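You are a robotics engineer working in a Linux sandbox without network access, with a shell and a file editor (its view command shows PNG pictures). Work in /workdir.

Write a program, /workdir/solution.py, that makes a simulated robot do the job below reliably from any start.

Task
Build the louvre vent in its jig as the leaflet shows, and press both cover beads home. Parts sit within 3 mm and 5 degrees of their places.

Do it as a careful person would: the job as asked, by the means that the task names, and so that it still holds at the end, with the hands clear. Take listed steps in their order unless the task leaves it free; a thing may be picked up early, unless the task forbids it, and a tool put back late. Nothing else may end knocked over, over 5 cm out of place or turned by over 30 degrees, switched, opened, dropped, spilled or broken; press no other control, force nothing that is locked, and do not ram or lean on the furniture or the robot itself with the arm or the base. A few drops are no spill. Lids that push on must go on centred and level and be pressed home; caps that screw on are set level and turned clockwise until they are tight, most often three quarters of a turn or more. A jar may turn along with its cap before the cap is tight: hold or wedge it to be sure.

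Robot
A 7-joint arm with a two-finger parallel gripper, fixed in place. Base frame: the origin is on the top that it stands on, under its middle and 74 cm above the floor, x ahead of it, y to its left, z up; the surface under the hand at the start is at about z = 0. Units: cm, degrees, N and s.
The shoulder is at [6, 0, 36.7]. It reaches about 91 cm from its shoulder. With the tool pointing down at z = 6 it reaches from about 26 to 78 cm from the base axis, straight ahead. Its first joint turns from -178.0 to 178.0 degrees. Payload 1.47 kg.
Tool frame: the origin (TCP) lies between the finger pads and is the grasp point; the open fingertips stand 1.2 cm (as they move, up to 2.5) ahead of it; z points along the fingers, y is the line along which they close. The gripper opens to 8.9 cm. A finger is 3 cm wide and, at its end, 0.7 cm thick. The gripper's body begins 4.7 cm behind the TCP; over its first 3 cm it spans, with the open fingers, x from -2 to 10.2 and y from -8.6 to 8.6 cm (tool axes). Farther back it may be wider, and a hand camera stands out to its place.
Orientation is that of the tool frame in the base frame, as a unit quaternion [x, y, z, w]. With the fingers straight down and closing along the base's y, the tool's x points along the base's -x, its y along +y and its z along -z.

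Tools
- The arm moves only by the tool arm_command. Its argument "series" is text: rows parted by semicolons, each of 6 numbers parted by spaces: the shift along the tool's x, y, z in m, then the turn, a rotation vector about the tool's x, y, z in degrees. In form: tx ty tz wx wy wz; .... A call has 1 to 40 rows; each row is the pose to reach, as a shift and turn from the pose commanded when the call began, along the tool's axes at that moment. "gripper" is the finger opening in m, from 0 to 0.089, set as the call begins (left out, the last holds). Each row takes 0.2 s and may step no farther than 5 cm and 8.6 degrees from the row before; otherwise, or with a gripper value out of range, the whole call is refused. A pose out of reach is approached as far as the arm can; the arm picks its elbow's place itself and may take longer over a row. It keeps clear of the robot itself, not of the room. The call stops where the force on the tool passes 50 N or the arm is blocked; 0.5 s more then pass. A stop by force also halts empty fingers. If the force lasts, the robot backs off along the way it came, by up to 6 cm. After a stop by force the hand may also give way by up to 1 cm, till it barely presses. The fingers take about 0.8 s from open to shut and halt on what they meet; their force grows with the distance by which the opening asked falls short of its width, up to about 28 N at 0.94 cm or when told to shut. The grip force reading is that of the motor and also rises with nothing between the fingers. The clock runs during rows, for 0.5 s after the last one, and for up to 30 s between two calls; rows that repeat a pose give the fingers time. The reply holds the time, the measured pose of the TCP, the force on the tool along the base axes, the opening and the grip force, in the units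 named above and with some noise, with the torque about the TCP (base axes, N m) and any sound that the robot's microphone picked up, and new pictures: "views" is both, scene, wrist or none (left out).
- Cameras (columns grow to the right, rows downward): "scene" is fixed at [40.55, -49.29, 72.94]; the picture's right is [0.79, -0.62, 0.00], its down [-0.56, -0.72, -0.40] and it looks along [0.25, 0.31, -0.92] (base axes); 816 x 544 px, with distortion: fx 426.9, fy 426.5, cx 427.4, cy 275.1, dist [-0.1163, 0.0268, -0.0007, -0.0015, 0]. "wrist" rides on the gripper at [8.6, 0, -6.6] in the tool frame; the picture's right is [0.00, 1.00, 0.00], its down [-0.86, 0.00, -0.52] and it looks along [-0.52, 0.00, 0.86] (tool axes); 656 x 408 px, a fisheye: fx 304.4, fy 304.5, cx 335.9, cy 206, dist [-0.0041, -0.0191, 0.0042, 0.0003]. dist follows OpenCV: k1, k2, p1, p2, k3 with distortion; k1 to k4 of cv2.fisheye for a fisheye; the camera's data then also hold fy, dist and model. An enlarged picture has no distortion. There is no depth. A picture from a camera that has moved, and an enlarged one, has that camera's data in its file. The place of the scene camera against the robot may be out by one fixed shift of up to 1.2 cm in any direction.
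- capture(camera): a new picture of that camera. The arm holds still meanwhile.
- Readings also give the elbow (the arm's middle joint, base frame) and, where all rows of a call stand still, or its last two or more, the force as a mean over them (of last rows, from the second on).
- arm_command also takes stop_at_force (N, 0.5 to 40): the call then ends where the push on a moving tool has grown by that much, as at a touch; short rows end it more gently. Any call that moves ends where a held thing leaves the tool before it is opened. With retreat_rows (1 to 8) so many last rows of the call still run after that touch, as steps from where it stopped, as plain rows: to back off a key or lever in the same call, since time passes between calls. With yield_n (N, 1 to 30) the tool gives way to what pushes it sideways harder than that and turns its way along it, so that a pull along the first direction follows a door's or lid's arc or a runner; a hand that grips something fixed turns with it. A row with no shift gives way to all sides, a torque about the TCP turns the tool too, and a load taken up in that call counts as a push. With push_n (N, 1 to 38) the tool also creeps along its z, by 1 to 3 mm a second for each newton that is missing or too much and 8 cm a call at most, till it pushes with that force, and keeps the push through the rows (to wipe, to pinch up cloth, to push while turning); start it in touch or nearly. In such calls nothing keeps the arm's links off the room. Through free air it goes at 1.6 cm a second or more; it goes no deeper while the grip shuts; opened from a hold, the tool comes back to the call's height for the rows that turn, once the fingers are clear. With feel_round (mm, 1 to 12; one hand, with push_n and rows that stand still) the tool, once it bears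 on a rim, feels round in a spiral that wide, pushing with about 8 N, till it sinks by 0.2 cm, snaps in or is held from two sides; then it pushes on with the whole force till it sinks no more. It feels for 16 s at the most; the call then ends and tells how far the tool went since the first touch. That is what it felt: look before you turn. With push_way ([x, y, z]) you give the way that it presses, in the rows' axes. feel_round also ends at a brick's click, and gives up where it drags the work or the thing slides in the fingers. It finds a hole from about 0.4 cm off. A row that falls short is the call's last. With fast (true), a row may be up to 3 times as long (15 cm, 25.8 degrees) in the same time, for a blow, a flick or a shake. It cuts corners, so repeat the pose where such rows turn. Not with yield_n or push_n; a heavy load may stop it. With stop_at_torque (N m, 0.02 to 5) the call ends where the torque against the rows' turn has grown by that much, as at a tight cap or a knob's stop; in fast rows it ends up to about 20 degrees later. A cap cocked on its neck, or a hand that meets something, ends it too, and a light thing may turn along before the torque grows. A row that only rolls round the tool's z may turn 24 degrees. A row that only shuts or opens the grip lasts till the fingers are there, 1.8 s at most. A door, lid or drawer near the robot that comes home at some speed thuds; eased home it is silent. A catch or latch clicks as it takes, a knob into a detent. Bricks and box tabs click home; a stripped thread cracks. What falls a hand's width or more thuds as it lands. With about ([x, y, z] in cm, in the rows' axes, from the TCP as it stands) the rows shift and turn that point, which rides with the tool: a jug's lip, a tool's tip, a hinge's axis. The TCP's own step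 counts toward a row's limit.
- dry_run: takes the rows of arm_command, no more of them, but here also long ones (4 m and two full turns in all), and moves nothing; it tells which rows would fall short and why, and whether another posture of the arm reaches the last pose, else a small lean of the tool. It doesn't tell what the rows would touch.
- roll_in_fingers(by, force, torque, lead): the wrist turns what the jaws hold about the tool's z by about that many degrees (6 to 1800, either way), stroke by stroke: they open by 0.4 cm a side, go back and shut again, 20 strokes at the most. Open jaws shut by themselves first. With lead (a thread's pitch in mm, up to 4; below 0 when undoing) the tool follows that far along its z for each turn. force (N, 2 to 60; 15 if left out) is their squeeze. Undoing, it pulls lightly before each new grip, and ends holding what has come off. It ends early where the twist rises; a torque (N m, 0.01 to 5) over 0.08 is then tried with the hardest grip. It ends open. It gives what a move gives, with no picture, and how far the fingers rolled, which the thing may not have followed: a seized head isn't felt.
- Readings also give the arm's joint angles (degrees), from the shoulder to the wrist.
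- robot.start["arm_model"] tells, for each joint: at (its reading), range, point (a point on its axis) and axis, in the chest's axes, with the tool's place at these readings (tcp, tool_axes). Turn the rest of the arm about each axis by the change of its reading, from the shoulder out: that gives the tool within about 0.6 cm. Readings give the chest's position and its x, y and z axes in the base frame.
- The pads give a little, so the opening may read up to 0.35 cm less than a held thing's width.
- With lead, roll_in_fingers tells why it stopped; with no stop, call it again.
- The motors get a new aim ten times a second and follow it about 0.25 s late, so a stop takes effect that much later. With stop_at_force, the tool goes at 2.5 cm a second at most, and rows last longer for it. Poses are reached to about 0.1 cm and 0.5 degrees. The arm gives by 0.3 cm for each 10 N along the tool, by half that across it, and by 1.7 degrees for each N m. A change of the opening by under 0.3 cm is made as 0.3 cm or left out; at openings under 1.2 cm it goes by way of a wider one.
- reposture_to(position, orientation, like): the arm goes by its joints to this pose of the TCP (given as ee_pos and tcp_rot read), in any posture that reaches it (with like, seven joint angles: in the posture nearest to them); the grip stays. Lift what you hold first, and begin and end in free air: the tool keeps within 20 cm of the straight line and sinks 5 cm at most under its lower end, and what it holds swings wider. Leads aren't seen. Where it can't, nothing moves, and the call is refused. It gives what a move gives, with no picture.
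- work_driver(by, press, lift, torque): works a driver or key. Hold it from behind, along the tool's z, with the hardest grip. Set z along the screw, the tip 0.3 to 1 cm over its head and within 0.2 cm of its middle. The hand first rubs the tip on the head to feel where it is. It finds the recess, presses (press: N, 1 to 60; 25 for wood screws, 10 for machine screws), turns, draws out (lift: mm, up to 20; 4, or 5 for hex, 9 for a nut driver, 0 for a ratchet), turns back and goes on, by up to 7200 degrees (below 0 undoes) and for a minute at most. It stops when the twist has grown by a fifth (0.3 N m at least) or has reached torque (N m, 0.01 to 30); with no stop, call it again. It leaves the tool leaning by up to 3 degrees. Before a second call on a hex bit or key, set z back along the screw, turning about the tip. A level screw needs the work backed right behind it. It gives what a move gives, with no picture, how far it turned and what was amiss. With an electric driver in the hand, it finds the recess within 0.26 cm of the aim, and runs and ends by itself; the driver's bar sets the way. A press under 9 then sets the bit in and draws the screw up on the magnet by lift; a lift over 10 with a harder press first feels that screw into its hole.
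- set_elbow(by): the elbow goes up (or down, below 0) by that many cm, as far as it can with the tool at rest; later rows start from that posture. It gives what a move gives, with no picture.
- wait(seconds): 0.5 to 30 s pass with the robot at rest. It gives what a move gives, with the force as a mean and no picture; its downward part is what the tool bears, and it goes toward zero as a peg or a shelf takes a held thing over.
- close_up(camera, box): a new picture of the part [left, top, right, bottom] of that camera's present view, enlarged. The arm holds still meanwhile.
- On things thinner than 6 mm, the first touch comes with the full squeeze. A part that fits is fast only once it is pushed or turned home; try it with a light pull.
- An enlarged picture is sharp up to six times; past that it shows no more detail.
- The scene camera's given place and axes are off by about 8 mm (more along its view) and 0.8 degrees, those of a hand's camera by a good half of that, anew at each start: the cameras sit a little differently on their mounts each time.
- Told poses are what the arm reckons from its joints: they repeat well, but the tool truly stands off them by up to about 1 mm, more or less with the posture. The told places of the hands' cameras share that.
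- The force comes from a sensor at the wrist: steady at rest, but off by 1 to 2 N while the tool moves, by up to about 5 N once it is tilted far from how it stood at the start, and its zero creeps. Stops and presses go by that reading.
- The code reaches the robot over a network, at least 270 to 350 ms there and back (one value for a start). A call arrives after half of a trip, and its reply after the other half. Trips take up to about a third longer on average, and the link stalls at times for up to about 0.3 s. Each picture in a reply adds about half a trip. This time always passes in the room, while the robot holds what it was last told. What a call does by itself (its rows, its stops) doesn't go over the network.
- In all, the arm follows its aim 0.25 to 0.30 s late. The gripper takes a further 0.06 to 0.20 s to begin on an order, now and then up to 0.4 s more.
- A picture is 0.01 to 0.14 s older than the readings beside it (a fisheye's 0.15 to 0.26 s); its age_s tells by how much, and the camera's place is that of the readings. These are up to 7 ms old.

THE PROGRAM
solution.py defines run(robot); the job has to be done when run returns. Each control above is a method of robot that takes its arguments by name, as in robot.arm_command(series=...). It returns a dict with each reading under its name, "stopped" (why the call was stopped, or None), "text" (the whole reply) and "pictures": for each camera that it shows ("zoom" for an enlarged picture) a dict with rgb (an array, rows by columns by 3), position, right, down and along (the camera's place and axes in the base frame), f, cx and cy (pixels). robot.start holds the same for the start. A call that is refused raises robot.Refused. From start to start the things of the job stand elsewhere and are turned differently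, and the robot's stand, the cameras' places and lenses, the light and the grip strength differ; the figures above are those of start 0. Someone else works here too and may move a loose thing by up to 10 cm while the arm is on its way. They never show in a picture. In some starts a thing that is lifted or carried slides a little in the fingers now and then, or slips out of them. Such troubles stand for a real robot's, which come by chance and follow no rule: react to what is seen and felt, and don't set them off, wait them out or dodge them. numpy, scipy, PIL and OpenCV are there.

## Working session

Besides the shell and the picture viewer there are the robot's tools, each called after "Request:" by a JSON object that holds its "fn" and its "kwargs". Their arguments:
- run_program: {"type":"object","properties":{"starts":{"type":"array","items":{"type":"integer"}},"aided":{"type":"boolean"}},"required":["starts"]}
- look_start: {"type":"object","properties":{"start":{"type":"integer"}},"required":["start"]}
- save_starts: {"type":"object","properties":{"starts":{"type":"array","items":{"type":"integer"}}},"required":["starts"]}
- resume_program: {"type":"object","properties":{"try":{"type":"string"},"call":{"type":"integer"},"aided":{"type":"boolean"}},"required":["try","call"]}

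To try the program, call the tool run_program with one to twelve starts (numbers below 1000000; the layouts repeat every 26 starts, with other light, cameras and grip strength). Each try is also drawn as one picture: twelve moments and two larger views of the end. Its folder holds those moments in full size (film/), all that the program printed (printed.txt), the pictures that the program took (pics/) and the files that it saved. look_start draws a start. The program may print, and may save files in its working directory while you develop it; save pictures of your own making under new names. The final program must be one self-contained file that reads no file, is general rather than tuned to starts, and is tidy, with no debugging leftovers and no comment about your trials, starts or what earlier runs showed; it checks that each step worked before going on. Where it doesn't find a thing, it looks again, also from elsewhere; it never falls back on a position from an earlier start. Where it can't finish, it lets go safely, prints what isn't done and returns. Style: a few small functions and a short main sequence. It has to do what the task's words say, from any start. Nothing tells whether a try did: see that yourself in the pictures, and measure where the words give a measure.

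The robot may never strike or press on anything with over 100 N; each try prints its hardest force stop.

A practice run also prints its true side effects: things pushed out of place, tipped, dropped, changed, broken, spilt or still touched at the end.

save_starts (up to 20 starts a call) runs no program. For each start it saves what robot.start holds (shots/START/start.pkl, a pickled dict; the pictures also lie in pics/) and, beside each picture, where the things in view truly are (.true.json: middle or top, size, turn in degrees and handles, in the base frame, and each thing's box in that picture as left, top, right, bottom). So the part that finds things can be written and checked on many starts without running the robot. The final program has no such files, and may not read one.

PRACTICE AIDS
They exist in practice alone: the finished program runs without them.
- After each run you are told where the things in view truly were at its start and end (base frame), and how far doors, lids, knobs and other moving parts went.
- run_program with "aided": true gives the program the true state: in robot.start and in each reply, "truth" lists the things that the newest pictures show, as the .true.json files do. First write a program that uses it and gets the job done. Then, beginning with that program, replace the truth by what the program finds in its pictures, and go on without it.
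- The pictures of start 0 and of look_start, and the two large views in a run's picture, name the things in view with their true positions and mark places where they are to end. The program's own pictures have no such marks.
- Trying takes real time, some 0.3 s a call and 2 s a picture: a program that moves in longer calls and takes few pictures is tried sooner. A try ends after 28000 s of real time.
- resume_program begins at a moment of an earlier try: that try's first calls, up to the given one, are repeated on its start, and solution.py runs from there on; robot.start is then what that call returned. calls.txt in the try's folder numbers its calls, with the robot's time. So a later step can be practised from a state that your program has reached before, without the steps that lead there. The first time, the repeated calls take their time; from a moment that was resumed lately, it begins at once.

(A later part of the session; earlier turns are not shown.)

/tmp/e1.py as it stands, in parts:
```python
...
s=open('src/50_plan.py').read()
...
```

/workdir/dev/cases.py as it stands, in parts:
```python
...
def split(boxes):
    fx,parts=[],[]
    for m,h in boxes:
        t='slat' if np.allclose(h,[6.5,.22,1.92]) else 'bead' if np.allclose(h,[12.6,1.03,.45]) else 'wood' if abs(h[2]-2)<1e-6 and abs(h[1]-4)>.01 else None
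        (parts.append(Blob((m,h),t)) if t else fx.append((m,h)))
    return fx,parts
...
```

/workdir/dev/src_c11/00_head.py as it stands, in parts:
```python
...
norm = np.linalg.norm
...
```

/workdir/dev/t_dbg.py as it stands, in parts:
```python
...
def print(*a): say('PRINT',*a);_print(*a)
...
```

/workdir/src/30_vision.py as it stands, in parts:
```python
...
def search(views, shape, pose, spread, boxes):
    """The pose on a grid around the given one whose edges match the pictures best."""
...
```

```bash
cd /workdir && R=$(ls -d runs/031*78*); grep -n "==" $R/log.txt; awk '/== slat/{c++} c>=1' $R/log.txt | grep -v "fit#" | grep -E "==|PRINT|touch|LINE5|deviation|locate|slid|push_on|HEARD" | head -150 | cut -c1-200; cat dev/v1.py
```

```text
1:== side call 49 t=109.3
56:== side call 98 t=198.7
113:== end call 149 t=295.6
184:== end call 225 t=429.7
230:== slat call 276 t=511.7
462:== slat call 483 t=903.8
568:== slat call 578 t=1087.3
629:== slat call 633 t=1193.2
673:== slat call 673 t=1262.1
717:== slat call 713 t=1333.6
777:== bead call 769 t=1430.4
835:== bead call 836 t=1545.2
== slat call 276 t=511.7
 touch c278 t514.9 left 0.03 [-0.02 -0.01 -0.    0.1  -0.07  0.02] F[ 0.2 -0.8 -0.2]
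 touch c284 t530.8 left 0.05 [-0.05  0.   -0.01  0.11 -0.11  0.1 ] F[ 0.1 -0.8  0.2]
 measure_held c293 t546.1 slid [ 0.04  0.    0.01 -0.01 -0.05 -0.01]
   LINE5 ok=True went [-0.01 -0.03  0.88 -0.25 -0.5  -0.3 ] left [0.03 0.02 0.23 0.12 0.23 0.29] F0 [ 0.1 -0.7  0. ] F [-1.4 -1.7  4.6]
 touch c296 t553.4 left 0.34 [-0.   -0.02  0.34  0.23  0.7   0.34] F[-2.4 -1.7  7.3]
PRINT Mishap with a part (slat): it has not stayed in its place.
 locate c308 t572.4 slat [ 35.66 -15.92   4.05] jig [8.4 0.7 4. ] yaw -113.1 roll -67 pitch -17.1
 touch c313 t587.8 left 0.04 [-0.02  0.02  0.03  0.22 -0.19  0.06] F[ 0.5 -1.6  0.7]
 measure_held c321 t599.6 slid [-0.03 -0.    0.   -0.47  1.15 -0.05]
 touch c322 t604.7 left 0.04 [ 0.03 -0.01  0.02  0.1   0.06 -0.09] F[ 0.5 -0.9 -0.1]
   LINE5 ok=False went [ 0.49  0.    1.63 -0.   -0.    0.  ] left [ 0.15 -0.04  0.5   0.1   0.06 -0.09] F0 [ 0.5 -0.9 -0.1] F [ 0.3 -0.8  0.1]
 touch c323 t609.1 left 0.53 [ 0.15 -0.04  0.5   0.1   0.06 -0.09] F[ 0.3 -0.8  0.1]
 touch c328 t617.0 left 0.08 [-0.04  0.01  0.06  0.1   0.06 -0.09] F[ 0.5 -0.8 -0.2]
 locate c336 t628.1 slat [ 40.01 -29.32   2.49] jig [21.8  5.   2.5] yaw -90.0 roll 0 pitch -0.1
 touch c342 t646.6 left 0.05 [-0.05  0.   -0.01  0.05  0.06  0.22] F[ 0.5 -0.9  0.2]
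 measure_held c351 t661.8 slid [-0.02 -0.03 -0.01 -2.07  2.42 -0.25]
   LINE5 ok=False went [ 0.1  -0.09  0.95 -0.11 -0.15  0.07] left [-0.14  0.07  0.24  0.06  0.13 -0.13] F0 [-1.7 -2.1  0.6] F [-0.2 -1.3  0.4]
 measure_held c358 t672.6 slid [-0.03 -0.05 -0.01 -4.77  4.95 -0.39]
   LINE5 ok=False went [ 0.09 -0.12  0.53  0.27 -0.28  0.37] left [ 0.02  0.    0.57 -0.08  0.14 -0.21] F0 [ 0.4 -0.7  0. ] F [ 0.  -1.6  0.2]
 measure_held c365 t682.5 slid [-0.08 -0.06 -0.02 -0.25  3.06 -0.6 ]
   LINE5 ok=True went [0.08 0.01 1.08 0.04 0.07 0.15] left [ 0.03 -0.02  0.04 -0.04  0.01  0.02] F0 [ 0.3 -1.3  1. ] F [ 0.5 -0.8  0.5]
 touch c368 t689.4 left 0.04 [ 0.03 -0.02  0.02 -0.03 -0.03  0.13] F[ 0.3 -0.7  0.1]
PRINT Mishap with a part (slat): it has slipped out of the fingers.
 touch c371 t695.9 left 0.01 [ 0.   -0.   -0.   -0.14  0.01  0.02] F[ 0.3 -0.8 -0.2]
 locate c377 t705.9 slat [ 35.27 -15.29   5.09] jig [7.8 0.3 5.1] yaw 89.5 roll -90 pitch 0.1
 touch c382 t720.1 left 0.04 [ 0.03 -0.01  0.02 -0.03  0.03 -0.03] F[ 0.5 -0.7  0.1]
PRINT Mishap with a part (slat): the hand was stopped (stopped in row 6: the held thing left the tool; the commanded pose is now the measured one).
 touch c386 t727.5 left 0.08 [-0.04 -0.05 -0.04 -0.   -0.02 -0.02] F[ 0.5 -0.8  0. ]
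 locate c394 t738.7 slat [ 36.89 -13.93   3.67] jig [6.4 1.9 3.7] yaw -82.0 roll -88 pitch -18.9
 touch c399 t753.0 left 0.05 [-0.01  0.01 -0.05 -0.03 -0.1   0.12] F[ 0.4 -0.6 -0.1]
 measure_held c409 t770.8 slid [ 0.3   0.12  0.    0.    0.09 -0.64]
 touch c410 t775.9 left 0.03 [-0.02  0.01 -0.03 -0.26  0.06  0.03] F[ 0.7 -1.1 -0.6]
   LINE5 ok=False went [-0.82 -0.02 -0.02 -0.06  0.06  0.06] left [-1.4   0.03 -0.03 -0.2   0.01 -0.03] F0 [ 0.7 -1.1 -0.6] F [ 0.6 -1.1  0.1]
 touch c411 t778.7 left 1.40 [-1.4   0.03 -0.03 -0.2   0.01 -0.03] F[ 0.6 -1.1  0.1]
 touch c415 t784.4 left 0.04 [-0.04  0.01 -0.01 -0.14  0.06 -0.09] F[ 0.8 -1.1 -0.8]
   LINE5 ok=False went [-0.85 -0.01 -0.06  0.06  0.06 -0.06] left [-1.39  0.02  0.03 -0.2   0.01 -0.03] F0 [ 0.8 -1.1 -0.8] F [ 0.7 -1.5  0. ]
 touch c416 t787.3 left 1.39 [-1.39  0.02  0.03 -0.2   0.01 -0.03] F[ 0.7 -1.5  0. ]
 touch c420 t792.8 left 0.06 [-0.01  0.05 -0.03 -0.26  0.06  0.03] F[ 0.6 -1.  -0.6]
   LINE5 ok=False went [-0.84  0.04 -0.08 -0.06  0.06  0.06] left [-1.37  0.01  0.03 -0.2   0.01 -0.03] F0 [ 0.6 -1.  -0.6] F [ 0.5 -1.2  0.4]
 touch c421 t795.7 left 1.37 [-1.37  0.01  0.03 -0.2   0.01 -0.03] F[ 0.5 -1.2  0.4]
 touch c425 t801.1 left 0.06 [-0.    0.05  0.03 -0.14  0.06 -0.09] F[ 0.9 -1.1 -0.6]
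   LINE5 ok=False went [-0.81  0.01  0.05 -0.    0.   -0.  ] left [-1.39  0.04 -0.05 -0.14  0.06 -0.09] F0 [ 0.9 -1.1 -0.6] F [ 0.6 -1.   0.2]
 touch c426 t804.0 left 1.39 [-1.39  0.04 -0.05 -0.14  0.06 -0.09] F[ 0.6 -1.   0.2]
 touch c430 t810.0 left 0.05 [-0.03  0.02  0.02 -0.14  0.06 -0.09] F[ 0.8 -1.1 -0.6]
   LINE5 ok=False went [-1.94 -0.   -0.05 -0.    0.   -0.  ] left [-0.29  0.02  0.05 -0.14  0.06 -0.09] F0 [ 0.8 -1.1 -0.6] F [ 0.5 -0.9  0.2]
 touch c431 t814.6 left 0.30 [-0.29  0.02  0.05 -0.14  0.06 -0.09] F[ 0.5 -0.9  0.2]
 touch c436 t823.5 left 0.02 [-0.   -0.    0.02 -0.25 -0.05 -0.09] F[ 0.8 -1.3 -0.5]
 locate c444 t835.2 slat [ 35.65 -28.13   7.48] jig [20.6  0.7  7.5] yaw 3.0 roll -88 pitch -56.3
 touch c450 t852.9 left 0.03 [-0.01  0.03 -0.01  0.04  0.02 -0.29] F[ 0.4 -0.6  0.5]
 measure_held c460 t867.6 slid [-0.03  0.   -0.02  0.01  0.01 -0.04]
   LINE5 ok=False went [-0.05  0.01  0.81 -0.15 -0.5  -0.3 ] left [ 0.11 -0.02  0.25  0.16  0.45  0.16] F0 [ 0.3 -0.8 -0.2] F [ 0.5 -0.9  0.1]
 measure_held c467 t878.1 slid [-0.03 -0.   -0.03  0.01 -0.01 -0.1 ]
   LINE5 ok=False went [ 0.01  0.01  0.13 -0.26  0.18  0.18] left [ 0.03 -0.04  0.91 -0.08 -0.41 -0.1 ] F0 [ 0.4 -1.  -0.4] F [ 0.3 -0.7  0.1]
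 measure_held c474 t887.5 slid [-0.06 -0.02 -0.05  0.03 -0.03 -0.1 ]
   LINE5 ok=True went [ 0.02 -0.05  1.15  0.11 -0.    0.  ] left [-0.01  0.01  0.03  0.19  0.11 -0.15] F0 [ 0.4 -1.1 -0.1] F [ 0.2 -1.  -0.4]
 touch c477 t895.0 left 0.02 [-0.01  0.01  0.02  0.19  0.11 -0.15] F[ 0.  -1.2 -0.6]
 deviation c482 t901.1 0.05445563842121537
== slat call 483 t=903.8
 touch c485 t906.6 left 0.04 [ 0.03  0.    0.03  0.19  0.   -0.19] F[ 0.7 -0.8 -0.3]
 touch c490 t924.4 left 0.01 [-0.01  0.    0.01 -0.13  0.1  -0.24] F[ 0.2 -0.9 -0.1]
 measure_held c499 t939.9 slid [-0.01  0.02 -0.01 -0.01 -0.02  0.02]
   LINE5 ok=True went [-0.04 -0.    0.84 -0.15 -0.69 -0.13] left [ 0.05 -0.04  0.23  0.15  0.46  0.11] F0 [ 0.4 -0.8 -0.3] F [ 0.2 -2.7  3.5]
 touch c502 t950.0 left 1.00 [0.01 0.04 1.   0.15 0.57 0.14] F[ 0.2 -0.8  1.3]
 measure_held c507 t955.5 slid [ 0.19 -0.   -0.25 -0.01 -2.57  0.1 ]
   LINE5 ok=False went [-0.14  0.06  0.97  0.11 -0.15  0.07] left [ 0.14  0.01  0.16 -0.02 -0.16 -0.3 ] F0 [ 0.4 -1.  -0.3] F [ 1.1 -0.9  0. ]
 measure_held c514 t966.0 slid [ 0.23  0.02 -0.25 -0.01 -2.6   0.12]
   LINE5 ok=True went [-0.01 -0.07  1.11  0.    0.    0.  ] left [ 0.    0.01  0.01  0.04 -0.   -0.18] F0 [ 0.2 -0.9 -0.3] F [ 0.3 -1.  -0.4]
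 touch c517 t976.2 left 0.81 [ 0.01 -0.02  0.81  0.28  0.6   0.16] F[-0.3 -0.7  1.6]
 deviation c522 t982.4 0.4734724149958094
 touch c527 t992.7 left 1.35 [ 0.26 -0.51  1.22 -0.21  0.17  0.17] F[0.9 2.3 1.2]
 push_on c529 t996.7 
PRINT Mishap with a part (slat): it has not stayed in its place.
 locate c540 t1011.4 slat [ 35.15 -13.47   4.5 ] jig [6.  0.2 4.5] yaw -105.7 roll -45 pitch -16.7
 touch c546 t1028.2 left 0.08 [ 0.    0.07 -0.03  0.1   0.2  -0.09] F[ 0.  -0.7  0. ]
 measure_held c555 t1048.0 slid [ 0.01 -0.   -0.01  0.01  0.07 -0.06]
   LINE5 ok=False went [-0.05  0.03  0.91 -0.11 -0.43 -0.16] left [ 0.07 -0.04  0.18  0.04  0.39 -0.  ] F0 [ 0.1 -0.7 -0.2] F [ 0.1 -0.6  0.2]
 measure_held c562 t1058.4 slid [ 0.02 -0.   -0.01  0.02  0.12 -0.09]
   LINE5 ok=False went [-0.08  0.09  0.34 -0.   -0.11 -0.04] left [ 0.06 -0.04  0.78  0.18  0.35 -0.06] F0 [ 0.3 -0.8 -0.1] F [ 0.  -0.9  0.4]
 measure_held c569 t1068.1 slid [-0.06  0.01 -0.18  0.01  0.78 -0.1 ]
   LINE5 ok=True went [ 0.04  0.01  1.11  0.   -0.15  0.07] left [ 0.03 -0.02  0.01 -0.21 -0.13  0.13] F0 [ 0.3 -0.8 -0.3] F [ 0.6 -0.8  0. ]
 touch c572 t1078.3 left 0.32 [-0.09 -0.01  0.31 -0.21  0.38  0.07] F[-3.7 -2.9  6.9]
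 deviation c577 t1085.0 0.06984239799387737
== slat call 578 t=1087.3
 touch c580 t1090.9 left 0.03 [ 0.03 -0.01  0.02 -0.06 -0.02  0.16] F[ 0.3 -0.7 -0.2]
 touch c585 t1104.6 left 0.04 [-0.   -0.03 -0.02  0.11 -0.1   0.22] F[ 0.4 -0.7  0. ]
PRINT Mishap with a part (slat): the hand was stopped (stopped in row 6: the held thing left the tool; the commanded pose is now the measured one).
 touch c589 t1112.0 left 0.07 [ 0.06  0.03  0.04  0.11 -0.11  0.26] F[ 0.3 -0.8 -0.4]
 locate c595 t1122.7 slat [ 39.97 -36.32   2.53] jig [28.8  5.   2.5] yaw -90.0 roll 1 pitch -0.1
 touch c600 t1137.5 left 0.04 [ 0.   -0.04 -0.    0.04  0.05  0.22] F[ 0.3 -0.8  0.1]
 measure_held c610 t1154.9 slid [-0.02 -0.01 -0.01  0.01  0.03  0.08]
   LINE5 ok=False went [ 0.02 -0.01  0.94  0.11  0.24 -0.33] left [-0.03  0.02  0.2  -0.07 -0.11  0.36] F0 [ 0.6 -0.9 -0.2] F [ 0.5 -0.7  0.5]
 measure_held c617 t1165.2 slid [-0.04 -0.01 -0.02  0.01  0.06  0.13]
   LINE5 ok=False went [-0.03 -0.05  0.44 -0.   -0.11  0.04] left [-0.02  0.05  0.74 -0.05  0.08 -0.14] F0 [ 0.5 -0.3  0. ] F [ 0.4 -0.7  0.5]
 measure_held c624 t1174.6 slid [-0.05 -0.01 -0.03  0.02  0.06  0.13]
   LINE5 ok=True went [-0.05 -0.02  1.13 -0.    0.    0.  ] left [ 0.02  0.04 -0.02 -0.07  0.14 -0.03] F0 [ 0.7 -0.6 -0.1] F [ 0.5 -0.6 -0.3]
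 touch c627 t1184.8 left 0.06 [-0.05  0.04 -0.01 -0.07  0.14 -0.03] F[ 0.7 -0.5 -0.3]
 deviation c632 t1191.0 0.07969600398453025
== slat call 633 t=1193.2
 touch c635 t1197.0 left 0.03 [-0.01 -0.01  0.02 -0.07 -0.01 -0.1 ] F[ 0.7 -0.3 -0.2]
 touch c640 t1208.0 left 0.03 [-0.02 -0.01  0.02  0.08  0.11 -0.02] F[ 0.7 -0.7  0.1]
 measure_held c650 t1224.4 slid [-0.01 -0.   -0.01  0.    0.02 -0.16]
   LINE5 ok=False went [ 0.   -0.01  0.02 -0.   -0.07 -0.15] left [-0.02 -0.01  1.06  0.25  0.25 -0.2 ] F0 [-0.1 -1.1  0.8] F [-0.1 -0.4  0.7]
 measure_held c657 t1233.6 slid [-0.01 -0.02 -0.03 -0.    0.06 -0.22]
   LINE5 ok=False went [ 0.07 -0.02  0.49 -0.    0.43  0.16] left [-0.02 -0.08  0.74  0.36 -0.17  0.1 ] F0 [-0.1  0.2  4. ] F [1.1 0.6 1.4]
 measure_held c664 t1243.3 slid [-0.2  -0.03 -0.07  0.02 -0.25 -0.28]
   LINE5 ok=True went [-0.03 -0.05  1.06 -0.25  0.05 -0.47] left [ 0.01  0.04 -0.01  0.02 -0.03  0.11] F0 [ 0.7 -0.5  0.1] F [ 0.2 -0.3 -0.6]
 touch c667 t1253.4 left 0.36 [-0.1   0.02  0.34  0.12  0.55  0.2 ] F[-5.3 -3.4  7.1]
 deviation c672 t1260.0 0.08398749216234513
== slat call 673 t=1262.1
 touch c675 t1265.9 left 0.06 [ 0.01  0.04  0.04 -0.09 -0.2  -0.07] F[ 0.5 -0.7  0. ]
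 touch c681 t1280.6 left 0.05 [-0.04 -0.    0.03 -0.12  0.36 -0.13] F[ 0.6 -0.5  0.3]
 measure_held c690 t1294.5 slid [-0.01 -0.02 -0.01  0.01 -0.01  0.11]
   LINE5 ok=False went [ 0.01 -0.03  0.91  0.    0.32 -0.12] left [-0.06 -0.04  0.24 -0.18 -0.3  -0.02] F0 [ 0.7 -0.9  0. ] F [ 0.4 -0.6  0.4]
 measure_held c697 t1305.7 slid [-0.01 -0.01 -0.02  0.02 -0.03  0.12]
   LINE5 ok=False went [ 0.01 -0.04  0.27  0.   -0.   -0.  ] left [-0.01  0.05  0.79  0.17 -0.05 -0.22] F0 [ 0.7 -0.8  0. ] F [ 0.3 -0.9  1.3]
 measure_held c704 t1315.2 slid [-0.02 -0.01 -0.03  0.03 -0.06  0.13]
   LINE5 ok=True went [-0.02 -0.02  1.08  0.   -0.   -0.  ] left [ 0.03  0.06 -0.01  0.15 -0.08 -0.23] F0 [ 0.6 -0.5 -0.1] F [ 0.8 -0.8 -0.1]
 touch c707 t1325.3 left 0.05 [ 0.05 -0.    0.01  0.15 -0.04 -0.12] F[ 1.  -0.2  0.4]
 deviation c712 t1331.5 0.07702996326053224
== slat call 713 t=1333.6
 touch c715 t1337.4 left 0.04 [ 0.01 -0.   -0.04  0.15 -0.04 -0.12] F[ 0.2 -0.8  0. ]
 touch c720 t1348.6 left 0.01 [-0.    0.    0.01 -0.    0.22 -0.01] F[ 0.2 -0.8  0.4]
 measure_held c729 t1362.5 slid [-0.03 -0.01  0.    0.02  0.01  0.15]
   LINE5 ok=False went [ 0.06 -0.    0.9   0.11  0.35 -0.37] left [-0.08  0.06  0.21 -0.06 -0.51  0.15] F0 [ 0.6 -0.8  0. ] F [ 0.4 -0.8  0.5]
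 measure_held c736 t1373.9 slid [-0.04  0.   -0.01  0.03 -0.03  0.17]
   LINE5 ok=False went [ 0.04 -0.04  0.32 -0.    0.   -0.  ] left [-0.06  0.04  0.83  0.29  0.09  0.28] F0 [ 0.5 -0.9  0.1] F [ 0.5 -0.9  0.6]
 measure_held c743 t1383.2 slid [-0.04  0.   -0.02  0.05 -0.08  0.19]
   LINE5 ok=True went [ 0.02 -0.    1.02 -0.   -0.    0.  ] left [ 0.01  0.01  0.02 -0.08  0.19  0.  ] F0 [ 0.6 -0.8  0. ] F [ 0.8 -0.8  0.1]
 touch c746 t1393.3 left 0.02 [ 0.02 -0.    0.   -0.23  0.19  0.  ] F[ 0.9 -0.5 -0.1]
 deviation c751 t1399.5 0.07455770719012822
 locate c760 t1414.5 bead [35.07 34.97  1.28] jig [-42.5   0.1   1.3] yaw 98.9 roll -1 pitch -0.0
 locate c768 t1427.1 bead [40.01 26.3   1.65] jig [-33.8   5.    1.7] yaw 90.0 roll 0 pitch 0.0
== bead call 769 t=1430.4
 locate c778 t1441.9 bead [35.06 34.98  1.36] jig [-42.5   0.    1.4] yaw 98.9 roll -1 pitch -0.0
 touch c784 t1456.9 left 0.06 [-0.04 -0.01 -0.04  0.07 -0.17  0.17] F[ 0.6 -0.7  0.2]
 measure_held c796 t1476.6 slid [-0.03 -0.    0.06  0.   -0.02 -0.07]
   LINE5 ok=False went [ 0.13 -0.01  0.3  -0.16 -0.    0.02] left [ 0.07  0.02  0.22  0.07 -0.19  0.05] F0 [ 0.6 -0.4 -0.1] F [ 0.3 -0.9  0.6]
 measure_held c803 t1487.3 slid [-0.04  0.01  0.1   0.    0.15 -0.08]
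   LINE5 ok=False went [ 0.06  0.02  0.32 -0.    0.    0.  ] left [ 0.07 -0.04  0.21 -0.02 -0.08  0.03] F0 [ 0.9 -0.6 -0.2] F [ 0.4 -0.8 -0.2]
 measure_held c810 t1497.2 slid [ 0.01  0.    0.18  0.01  0.29 -0.1 ]
   LINE5 ok=True went [ 0.16  0.02  0.48  0.   -0.16  0.  ] left [-0.02 -0.    0.   -0.16  0.36  0.21] F0 [ 0.6 -0.5  0.2] F [ 0.3 -0.7  1.3]
 touch c813 t1503.1 left 0.09 [ 0.04  0.01  0.08 -0.08  0.44  0.2 ] F[ 0.5 -0.8  1.6]
 deviation c818 t1509.2 -0.10238050369442675
   HEARD 822 snap
   LINE5 ok=False went [ 1.46 -0.02  2.51 -0.   -0.   -0.  ] left [ 0.21  0.04  0.33 -0.03 -0.   -0.13] F0 [ 0.4 -0.7 -0.1] F [ 0.6 -0.7  0. ]
 touch c822 t1518.1 left 0.39 [ 0.21  0.04  0.33 -0.03 -0.   -0.13] F[ 0.6 -0.7  0. ]
   LINE5 ok=False went [-0.02  0.02  2.93 -0.    0.   -0.  ] left [ 0.03  0.    0.34 -0.16  0.   -0.14] F0 [ 0.8 -0.5  0.1] F [ 0.8 -0.7  1.2]
 touch c832 t1538.0 left 0.34 [ 0.03  0.    0.34 -0.16  0.   -0.14] F[ 0.8 -0.7  1.2]
== bead call 836 t=1545.2
from env import *
L=log(sys.argv[1]);ns=list(map(int,sys.argv[2:]))
ims=[]
for n in ns:
    im=over(L,n,1,1);s=640/im.shape[1];ims.append(cv2.resize(im,None,fx=s,fy=s,interpolation=cv2.INTER_AREA))
h=max(i.shape[0] for i in ims);ims=[np.pad(i,((0,h-i.shape[0]),(0,640-i.shape[1]),(0,0))) for i in ims]
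if len(ims)%2: ims.append(0*ims[0])
cv2.imwrite('/workdir/pics/m.png',np.vstack([np.hstack(ims[k:k+2]) for k in range(0,len(ims),2)]))
```

```bash
cd /workdir && R=runs/031_start103; awk '/== slat/{c++} c>=2' $R/log.txt | head -75 | grep -E "fit#" | cut -c1-160 | head -60; cd dev && python3 v1.py 031_start103 70 71 72 73 74 75
```

```text
  fit#179 slat v[69] 0.94 d=[ 0.07  0.01  0.12 -0.02  0.01  0.  ]
  fit#180 slat v[69] 0.94 d=[ 0.05  0.01  0.04  0.   -0.    0.  ]
  fit#181 slat v[70] 0.80 d=[-0.01  0.   -0.   -0.    0.   -0.11]
  refit#fit#182 slat v[70] 0.81 d=[-0.04  0.01  0.09 -0.01 -0.3  -0.05]
  refit#fit#183 slat v[70] 0.83 d=[-0.01  0.01 -0.   -0.09  0.01 -0.08]
  refit#fit#184 slat v[70] 0.83 d=[-0.01  0.01 -0.   -0.09  0.01 -0.08]
  fit#185 group v[70] 0.91 d=[ 0.08 -0.04  0.03 -0.    0.07 -0.09]
  fit#186 slat v[71] 0.64 d=[ 0.05 -0.01  0.   -0.   -0.04  0.03]
  refit#fit#187 slat v[71] 0.64 d=[ 0.07 -0.   -0.16 -0.   -1.73  0.07]
  refit#fit#188 slat v[71] 0.65 d=[ 0.01 -0.01 -0.01 -0.24 -2.04  0.05]
  refit#fit#189 slat v[71] 0.63 d=[ 0.01  0.   -0.01 -0.11 -1.85  0.03]
  fit#190 group v[71] 0.81 d=[ 0.03 -0.06 -0.04  0.05 -0.21  0.03]
  fit#191 slat v[72] 0.63 d=[ 0.01  0.02 -0.01  0.   -0.02 -0.04]
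  refit#fit#192 slat v[72] 0.69 d=[ 0.01  0.02 -0.15 -0.   -1.48  0.01]
  refit#fit#193 slat v[72] 0.67 d=[-0.01  0.02 -0.    0.   -1.28  0.01]
  refit#fit#194 slat v[72] 0.64 d=[ 0.    0.02 -0.01 -0.12 -1.59 -0.  ]
  fit#195 group v[72] 0.80 d=[ 0.01 -0.04 -0.02  0.04 -0.18 -0.  ]
  fit#196 slat v[73] 0.67 d=[ 0.02 -0.01 -0.    0.   -0.04  0.02]
  refit#fit#197 slat v[73] 0.68 d=[ 0.14 -0.01 -0.1   0.   -1.57  0.02]
  refit#fit#198 slat v[73] 0.66 d=[ 0.02 -0.01 -0.    0.09 -1.99  0.03]
  refit#fit#199 slat v[73] 0.64 d=[ 0.02  0.01 -0.01 -0.08 -2.   -0.01]
  fit#200 group v[73] 0.85 d=[ 0.04 -0.08  0.08  0.05  0.12 -0.05]
  fit#201 group v[74] 0.78 d=[ 0.09 -0.04  0.02  0.16 -0.02  0.08]
  fit#202 slat v[74] 0.41 d=[ 0.   -0.07  0.01 -0.   -0.   -0.29]
  fit#203 slat v[74] 0.43 d=[ 0.12 -0.08 -0.    0.   -0.   -0.3 ]
  fit#204 slat v[75, 76] 0.76 d=[-0.11  0.05 -0.01 -1.03 -0.05  0.26]
  fit#205 slat v[75, 76] 0.77 d=[-0.01  0.08 -0.01 -1.18  0.    0.28]
  fit#206 slat v[75, 76] 0.77 d=[-0.    0.09  0.01 -0.84 -0.25  0.67]
  fit#207 slat v[75, 76] 0.55 d=[-0.02 -0.21  0.24 -2.5   0.14  0.24]
  fit#208 slat v[75, 76] 0.21 d=[ 0.17 -0.41  0.41  0.51 -0.01  0.01]
  fit#210 slat v[77] 0.97 d=[ 0.   -0.01  0.04 -0.08  0.02 -0.  ]
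  fit#211 slat v[77] 0.97 d=[ 0.02 -0.01  0.01 -0.02  0.    0.  ]
  fit#212 slat v[78] 0.73 d=[-0.03 -0.02 -0.    0.01  0.01 -0.09]
```

View /workdir/pics/m.png

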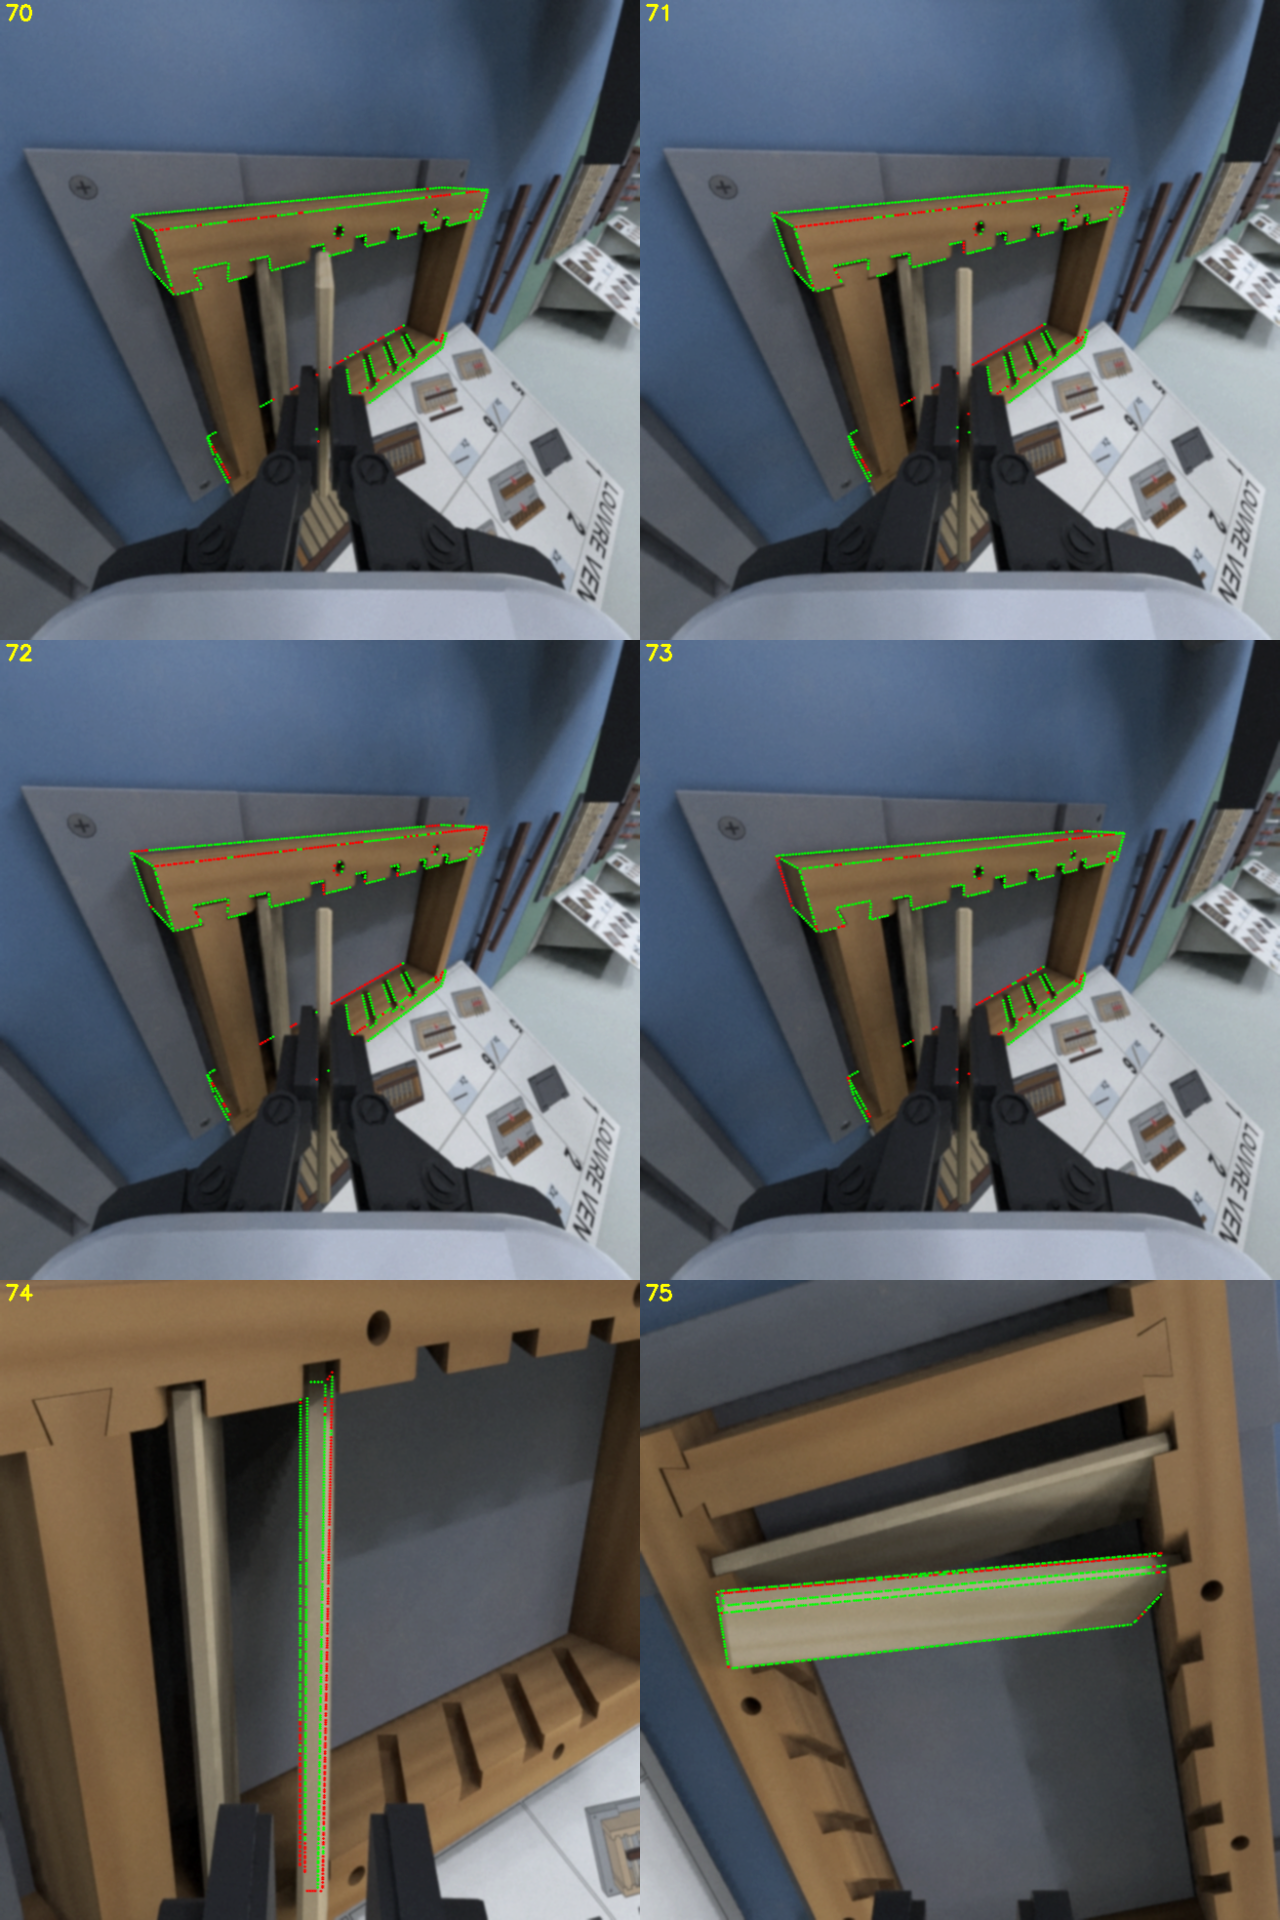

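```bash
cd /workdir
cat > dev/s4.py <<'EOF'
import re,glob,sys,numpy as np
vec=lambda s:np.array(s.split(),float)
for f in sorted(glob.glob('/workdir/runs/0[23]*/log.txt')):
    L=[l for l in open(f) if 'fit#' not in l and 'STOP' not in l];kind=None
    for i,l in enumerate(L):
        if l.startswith('=='): kind=l.split()[1]
        m=re.search(r'LINE5 ok=True went \[(.*?)\] left \[(.*?)\] F0 \[(.*?)\] F \[(.*?)\]',l)
        if m and 'sight' in L[i-1]:
            left,f0,f1=map(vec,m.groups()[1:]);t=re.search(r'left (\S+)',L[i+1])
            nxt=[x for x in L[i+2:i+8] if 'deviation' in x or 'PRINT' in x or 'ANCHOR' in x][:1]
            d=np.linalg.norm(f1-f0)
            if d>1.0 or np.linalg.norm(left[:3])>.11 or not nxt or 'deviation' not in nxt[0]:
                print(f.split('/')[-2],kind,f'short {np.linalg.norm(left[:3]):.2f} dF {d:.1f} dFz {f1[2]-f0[2]:.1f} then',t and t.group(1),nxt and nxt[0].strip()[:40])
            else: print('ok',kind,file=sys.stderr)
EOF
python3 dev/s4.py 2>/tmp/ok.txt; sort /tmp/ok.txt | uniq -c
```

```text
028_start132 side short 0.07 dF 0.2 dFz -0.2 then 0.44 []
028_start132 side short 0.34 dF 0.1 dFz 0.1 then 0.75 []
028_start132 side short 0.33 dF 1.0 dFz 0.9 then 0.93 []
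028_start132 side short 0.35 dF 0.3 dFz 0.2 then 0.86 []
028_start132 side short 0.43 dF 0.2 dFz 0.1 then 0.82 []
028_start132 side short 0.40 dF 0.1 dFz 0.0 then 0.86 []
028_start132 side short 0.46 dF 0.1 dFz 0.0 then 0.79 []
028_start132 side short 0.41 dF 0.3 dFz -0.1 then 0.81 []
028_start132 side short 0.50 dF 0.2 dFz 0.1 then 0.71 []
028_start132 side short 0.46 dF 1.3 dFz 1.2 then 0.76 PRINT Mishap with a part (side): it does
028_start132 side short 0.49 dF 0.0 dFz 0.0 then 0.69 PRINT Mishap with a part (side): it does
028_start133 bead short 0.13 dF 4.1 dFz 3.9 then 0.33 deviation c481 t1002.4 0.046031701524004
029_start133 None short 0.13 dF 0.6 dFz 0.3 then 0.14 PRINT The vent is built and both beads h
030_start131 side short 0.07 dF 0.1 dFz 0.0 then 0.65 ANCHOR before [-0.01  0.02 -0.05  0.56 -
030_start131 side short 0.22 dF 4.1 dFz 3.4 then 0.59 ANCHOR before [-0.06  0.04 -0.04  0.33  
030_start131 side short 0.04 dF 0.2 dFz -0.1 then 0.47 ANCHOR before [ 0.08 -0.15  0.02  0.05 -
030_start131 side short 0.10 dF 0.5 dFz -0.1 then 0.50 ANCHOR before [ 0.05 -0.   -0.04  0.21 -
030_start132 side short 0.06 dF 0.3 dFz -0.2 then 0.72 ANCHOR before [-0.08  0.01  0.1  -0.07  
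030_start132 side short 0.10 dF 0.6 dFz -0.1 then 0.44 ANCHOR before [-0.01  0.02  0.05 -0.17 -
030_start132 side short 0.04 dF 0.1 dFz 0.0 then 0.39 ANCHOR before [ 0.   -0.07  0.05 -0.03 -
030_start132 side short 0.02 dF 0.2 dFz -0.2 then 0.54 ANCHOR before [-0.23 -0.11  0.    0.14  
030_start132 slat short 0.12 dF 0.2 dFz -0.1 then 0.10 deviation c353 t625.9 0.0563561349162622
030_start132 slat short 0.16 dF 1.2 dFz 0.6 then 3.62 ANCHOR before [-0.02  0.06  0.01 -0.18  
030_start132 slat short 0.11 dF 3.4 dFz 3.2 then 0.07 deviation c416 t735.7 0.0622988978608178
030_start139 side short 0.11 dF 0.9 dFz 0.8 then 0.76 ANCHOR before [-0.05 -0.01  0.01  0.64  
030_start139 side short 0.13 dF 1.9 dFz 1.7 then 0.83 ANCHOR before [0.14 0.03 0.11 0.01 0.05 
030_start139 side short 0.14 dF 1.6 dFz 1.4 then 0.68 ANCHOR before [-0.03  0.15  0.02  0.19  
030_start139 side short 0.14 dF 2.1 dFz 1.5 then 0.70 ANCHOR before [-0.02  0.04  0.03 -0.05  
030_start139 side short 0.07 dF 1.1 dFz 0.9 then 0.69 ANCHOR before [-0.05  0.15  0.06 -0.21 -
030_start139 side short 0.13 dF 3.1 dFz 2.8 then 0.44 ANCHOR before [-0.04 -0.07  0.02  0.54  
030_start139 side short 0.07 dF 0.4 dFz -0.2 then 0.60 ANCHOR before [ 0.02  0.02 -0.03  1.02 -
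030_start139 side short 0.02 dF 0.3 dFz 0.1 then 0.51 ANCHOR before [-0.11 -0.04 -0.02  0.24 -
030_start139 side short 0.05 dF 0.2 dFz -0.1 then 0.80 ANCHOR before [-0.05 -0.06  0.14  0.04  
030_start139 side short 0.11 dF 0.4 dFz -0.1 then 0.48 ANCHOR before [-0.06 -0.01 -0.03  0.11  
030_start139 slat short 0.08 dF 2.1 dFz 2.0 then 0.19 deviation c524 t955.2 0.0797721538431961
031_start103 side short 0.04 dF 0.2 dFz -0.1 then 0.75 ANCHOR before [ 0.09 -0.06  0.03 -0.11 -
031_start103 side short 0.08 dF 0.5 dFz 0.0 then 0.45 ANCHOR before [ 0.08 -0.01 -0.01  0.19 -
031_start103 side short 0.06 dF 0.2 dFz -0.1 then 0.66 ANCHOR before [-0.02 -0.01  0.01  0.56 -
031_start103 side short 0.09 dF 0.1 dFz 0.0 then 0.47 ANCHOR before [ 0.04 -0.04 -0.    0.15  
031_start103 side short 0.02 dF 0.4 dFz 0.2 then 0.66 ANCHOR before [ 0.05  0.29 -0.02 -0.18  
031_start103 side short 0.05 dF 0.0 dFz 0.0 then 0.49 ANCHOR before [ 0.06 -0.08  0.07  0.19 -
031_start103 slat short 0.21 dF 3.6 dFz 3.3 then 1.21 ANCHOR before [-0.03 -0.03  0.02  0.07  
031_start103 slat short 0.33 dF 4.0 dFz 3.7 then 1.13 ANCHOR before [ 0.01 -0.01  0.04 -0.03 -
031_start103 slat short 0.11 dF 3.0 dFz 1.7 then 1.72 ANCHOR before [ 0.32 -0.09  0.02 -0.33  
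031_start103 slat short 0.03 dF 0.1 dFz 0.0 then 1.02 ANCHOR before [-0.05 -0.01  0.08 -0.01  
031_start103 slat short 0.05 dF 0.2 dFz -0.1 then 0.94 PRINT Mishap with a part (slat): it has 
031_start139 side short 0.03 dF 0.3 dFz -0.3 then 0.66 ANCHOR before [ 0.02  0.01 -0.06  0.64 -
031_start139 side short 0.06 dF 1.2 dFz 1.2 then 0.28 deviation c90 t188.6 0.01983409897843024
031_start139 side short 0.04 dF 0.4 dFz -0.2 then 0.87 ANCHOR before [-0.13 -0.33 -0.06  0.1   
031_start139 side short 0.08 dF 1.5 dFz 0.4 then 0.49 ANCHOR before [-0.   -0.02  0.01  0.17  
031_start139 slat short 0.06 dF 3.1 dFz 2.7 then 0.07 deviation c288 t541.1 0.0784140285094743
031_start78 side short 0.07 dF 0.3 dFz 0.0 then 0.36 ANCHOR before [-0.01  0.01  0.01  0.08  
031_start78 side short 0.05 dF 0.4 dFz 0.2 then 0.51 ANCHOR before [0.06 0.02 0.02 0.1  0.12 
031_start78 side short 0.05 dF 0.2 dFz -0.2 then 0.61 ANCHOR before [ 0.09 -0.03 -0.04 -0.05  
031_start78 side short 0.09 dF 1.9 dFz 1.7 then 0.53 ANCHOR before [ 0.    0.03 -0.04  0.06 -
031_start78 slat short 0.23 dF 4.9 dFz 4.6 then 0.34 PRINT Mishap with a part (slat): it has 
031_start78 slat short 0.05 dF 0.7 dFz -0.5 then 0.04 PRINT Mishap with a part (slat): it has 
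031_start78 slat short 0.24 dF 4.3 dFz 3.8 then 1.00 ANCHOR before [-0.01  0.03 -0.01  0.12  
031_start78 bead short 0.02 dF 1.2 dFz 1.1 then 0.09 deviation c818 t1509.2 -0.10238050369442
031_start99 side short 0.05 dF 0.5 dFz 0.2 then 0.72 ANCHOR before [-0.03  0.06  0.04  0.75 -
031_start99 side short 0.02 dF 0.3 dFz -0.3 then 0.46 ANCHOR before [ 0.02 -0.01 -0.04 -0.11  
031_start99 side short 0.02 dF 0.1 dFz 0.1 then 0.55 ANCHOR before [-0.05 -0.1  -0.02 -0.07 -
031_start99 side short 0.07 dF 1.7 dFz 1.5 then 1.01 ANCHOR before [-0.01 -0.03 -0.12 -0.28  
031_start99 slat short 0.33 dF 4.6 dFz 4.2 then 1.30 ANCHOR before [-0.06 -0.01 -0.02 -0.   -
031_start99 slat short 0.27 dF 3.5 dFz 3.3 then 4.11 ANCHOR before [ 0.01  0.04  0.18  0.23 -
031_start99 slat short 0.13 dF 3.1 dFz 2.9 then 4.00 ANCHOR before [-0.01 -0.02  0.05 -0.05 -
031_start99 slat short 0.15 dF 2.8 dFz 2.2 then 0.34 deviation c539 t970.4 0.1035822811773776
031_start99 bead short 0.05 dF 1.2 dFz 0.5 then 0.05 deviation c603 t1077.2 0.147934699126893
     13 ok bead
     18 ok end
     17 ok side
     45 ok slat
```

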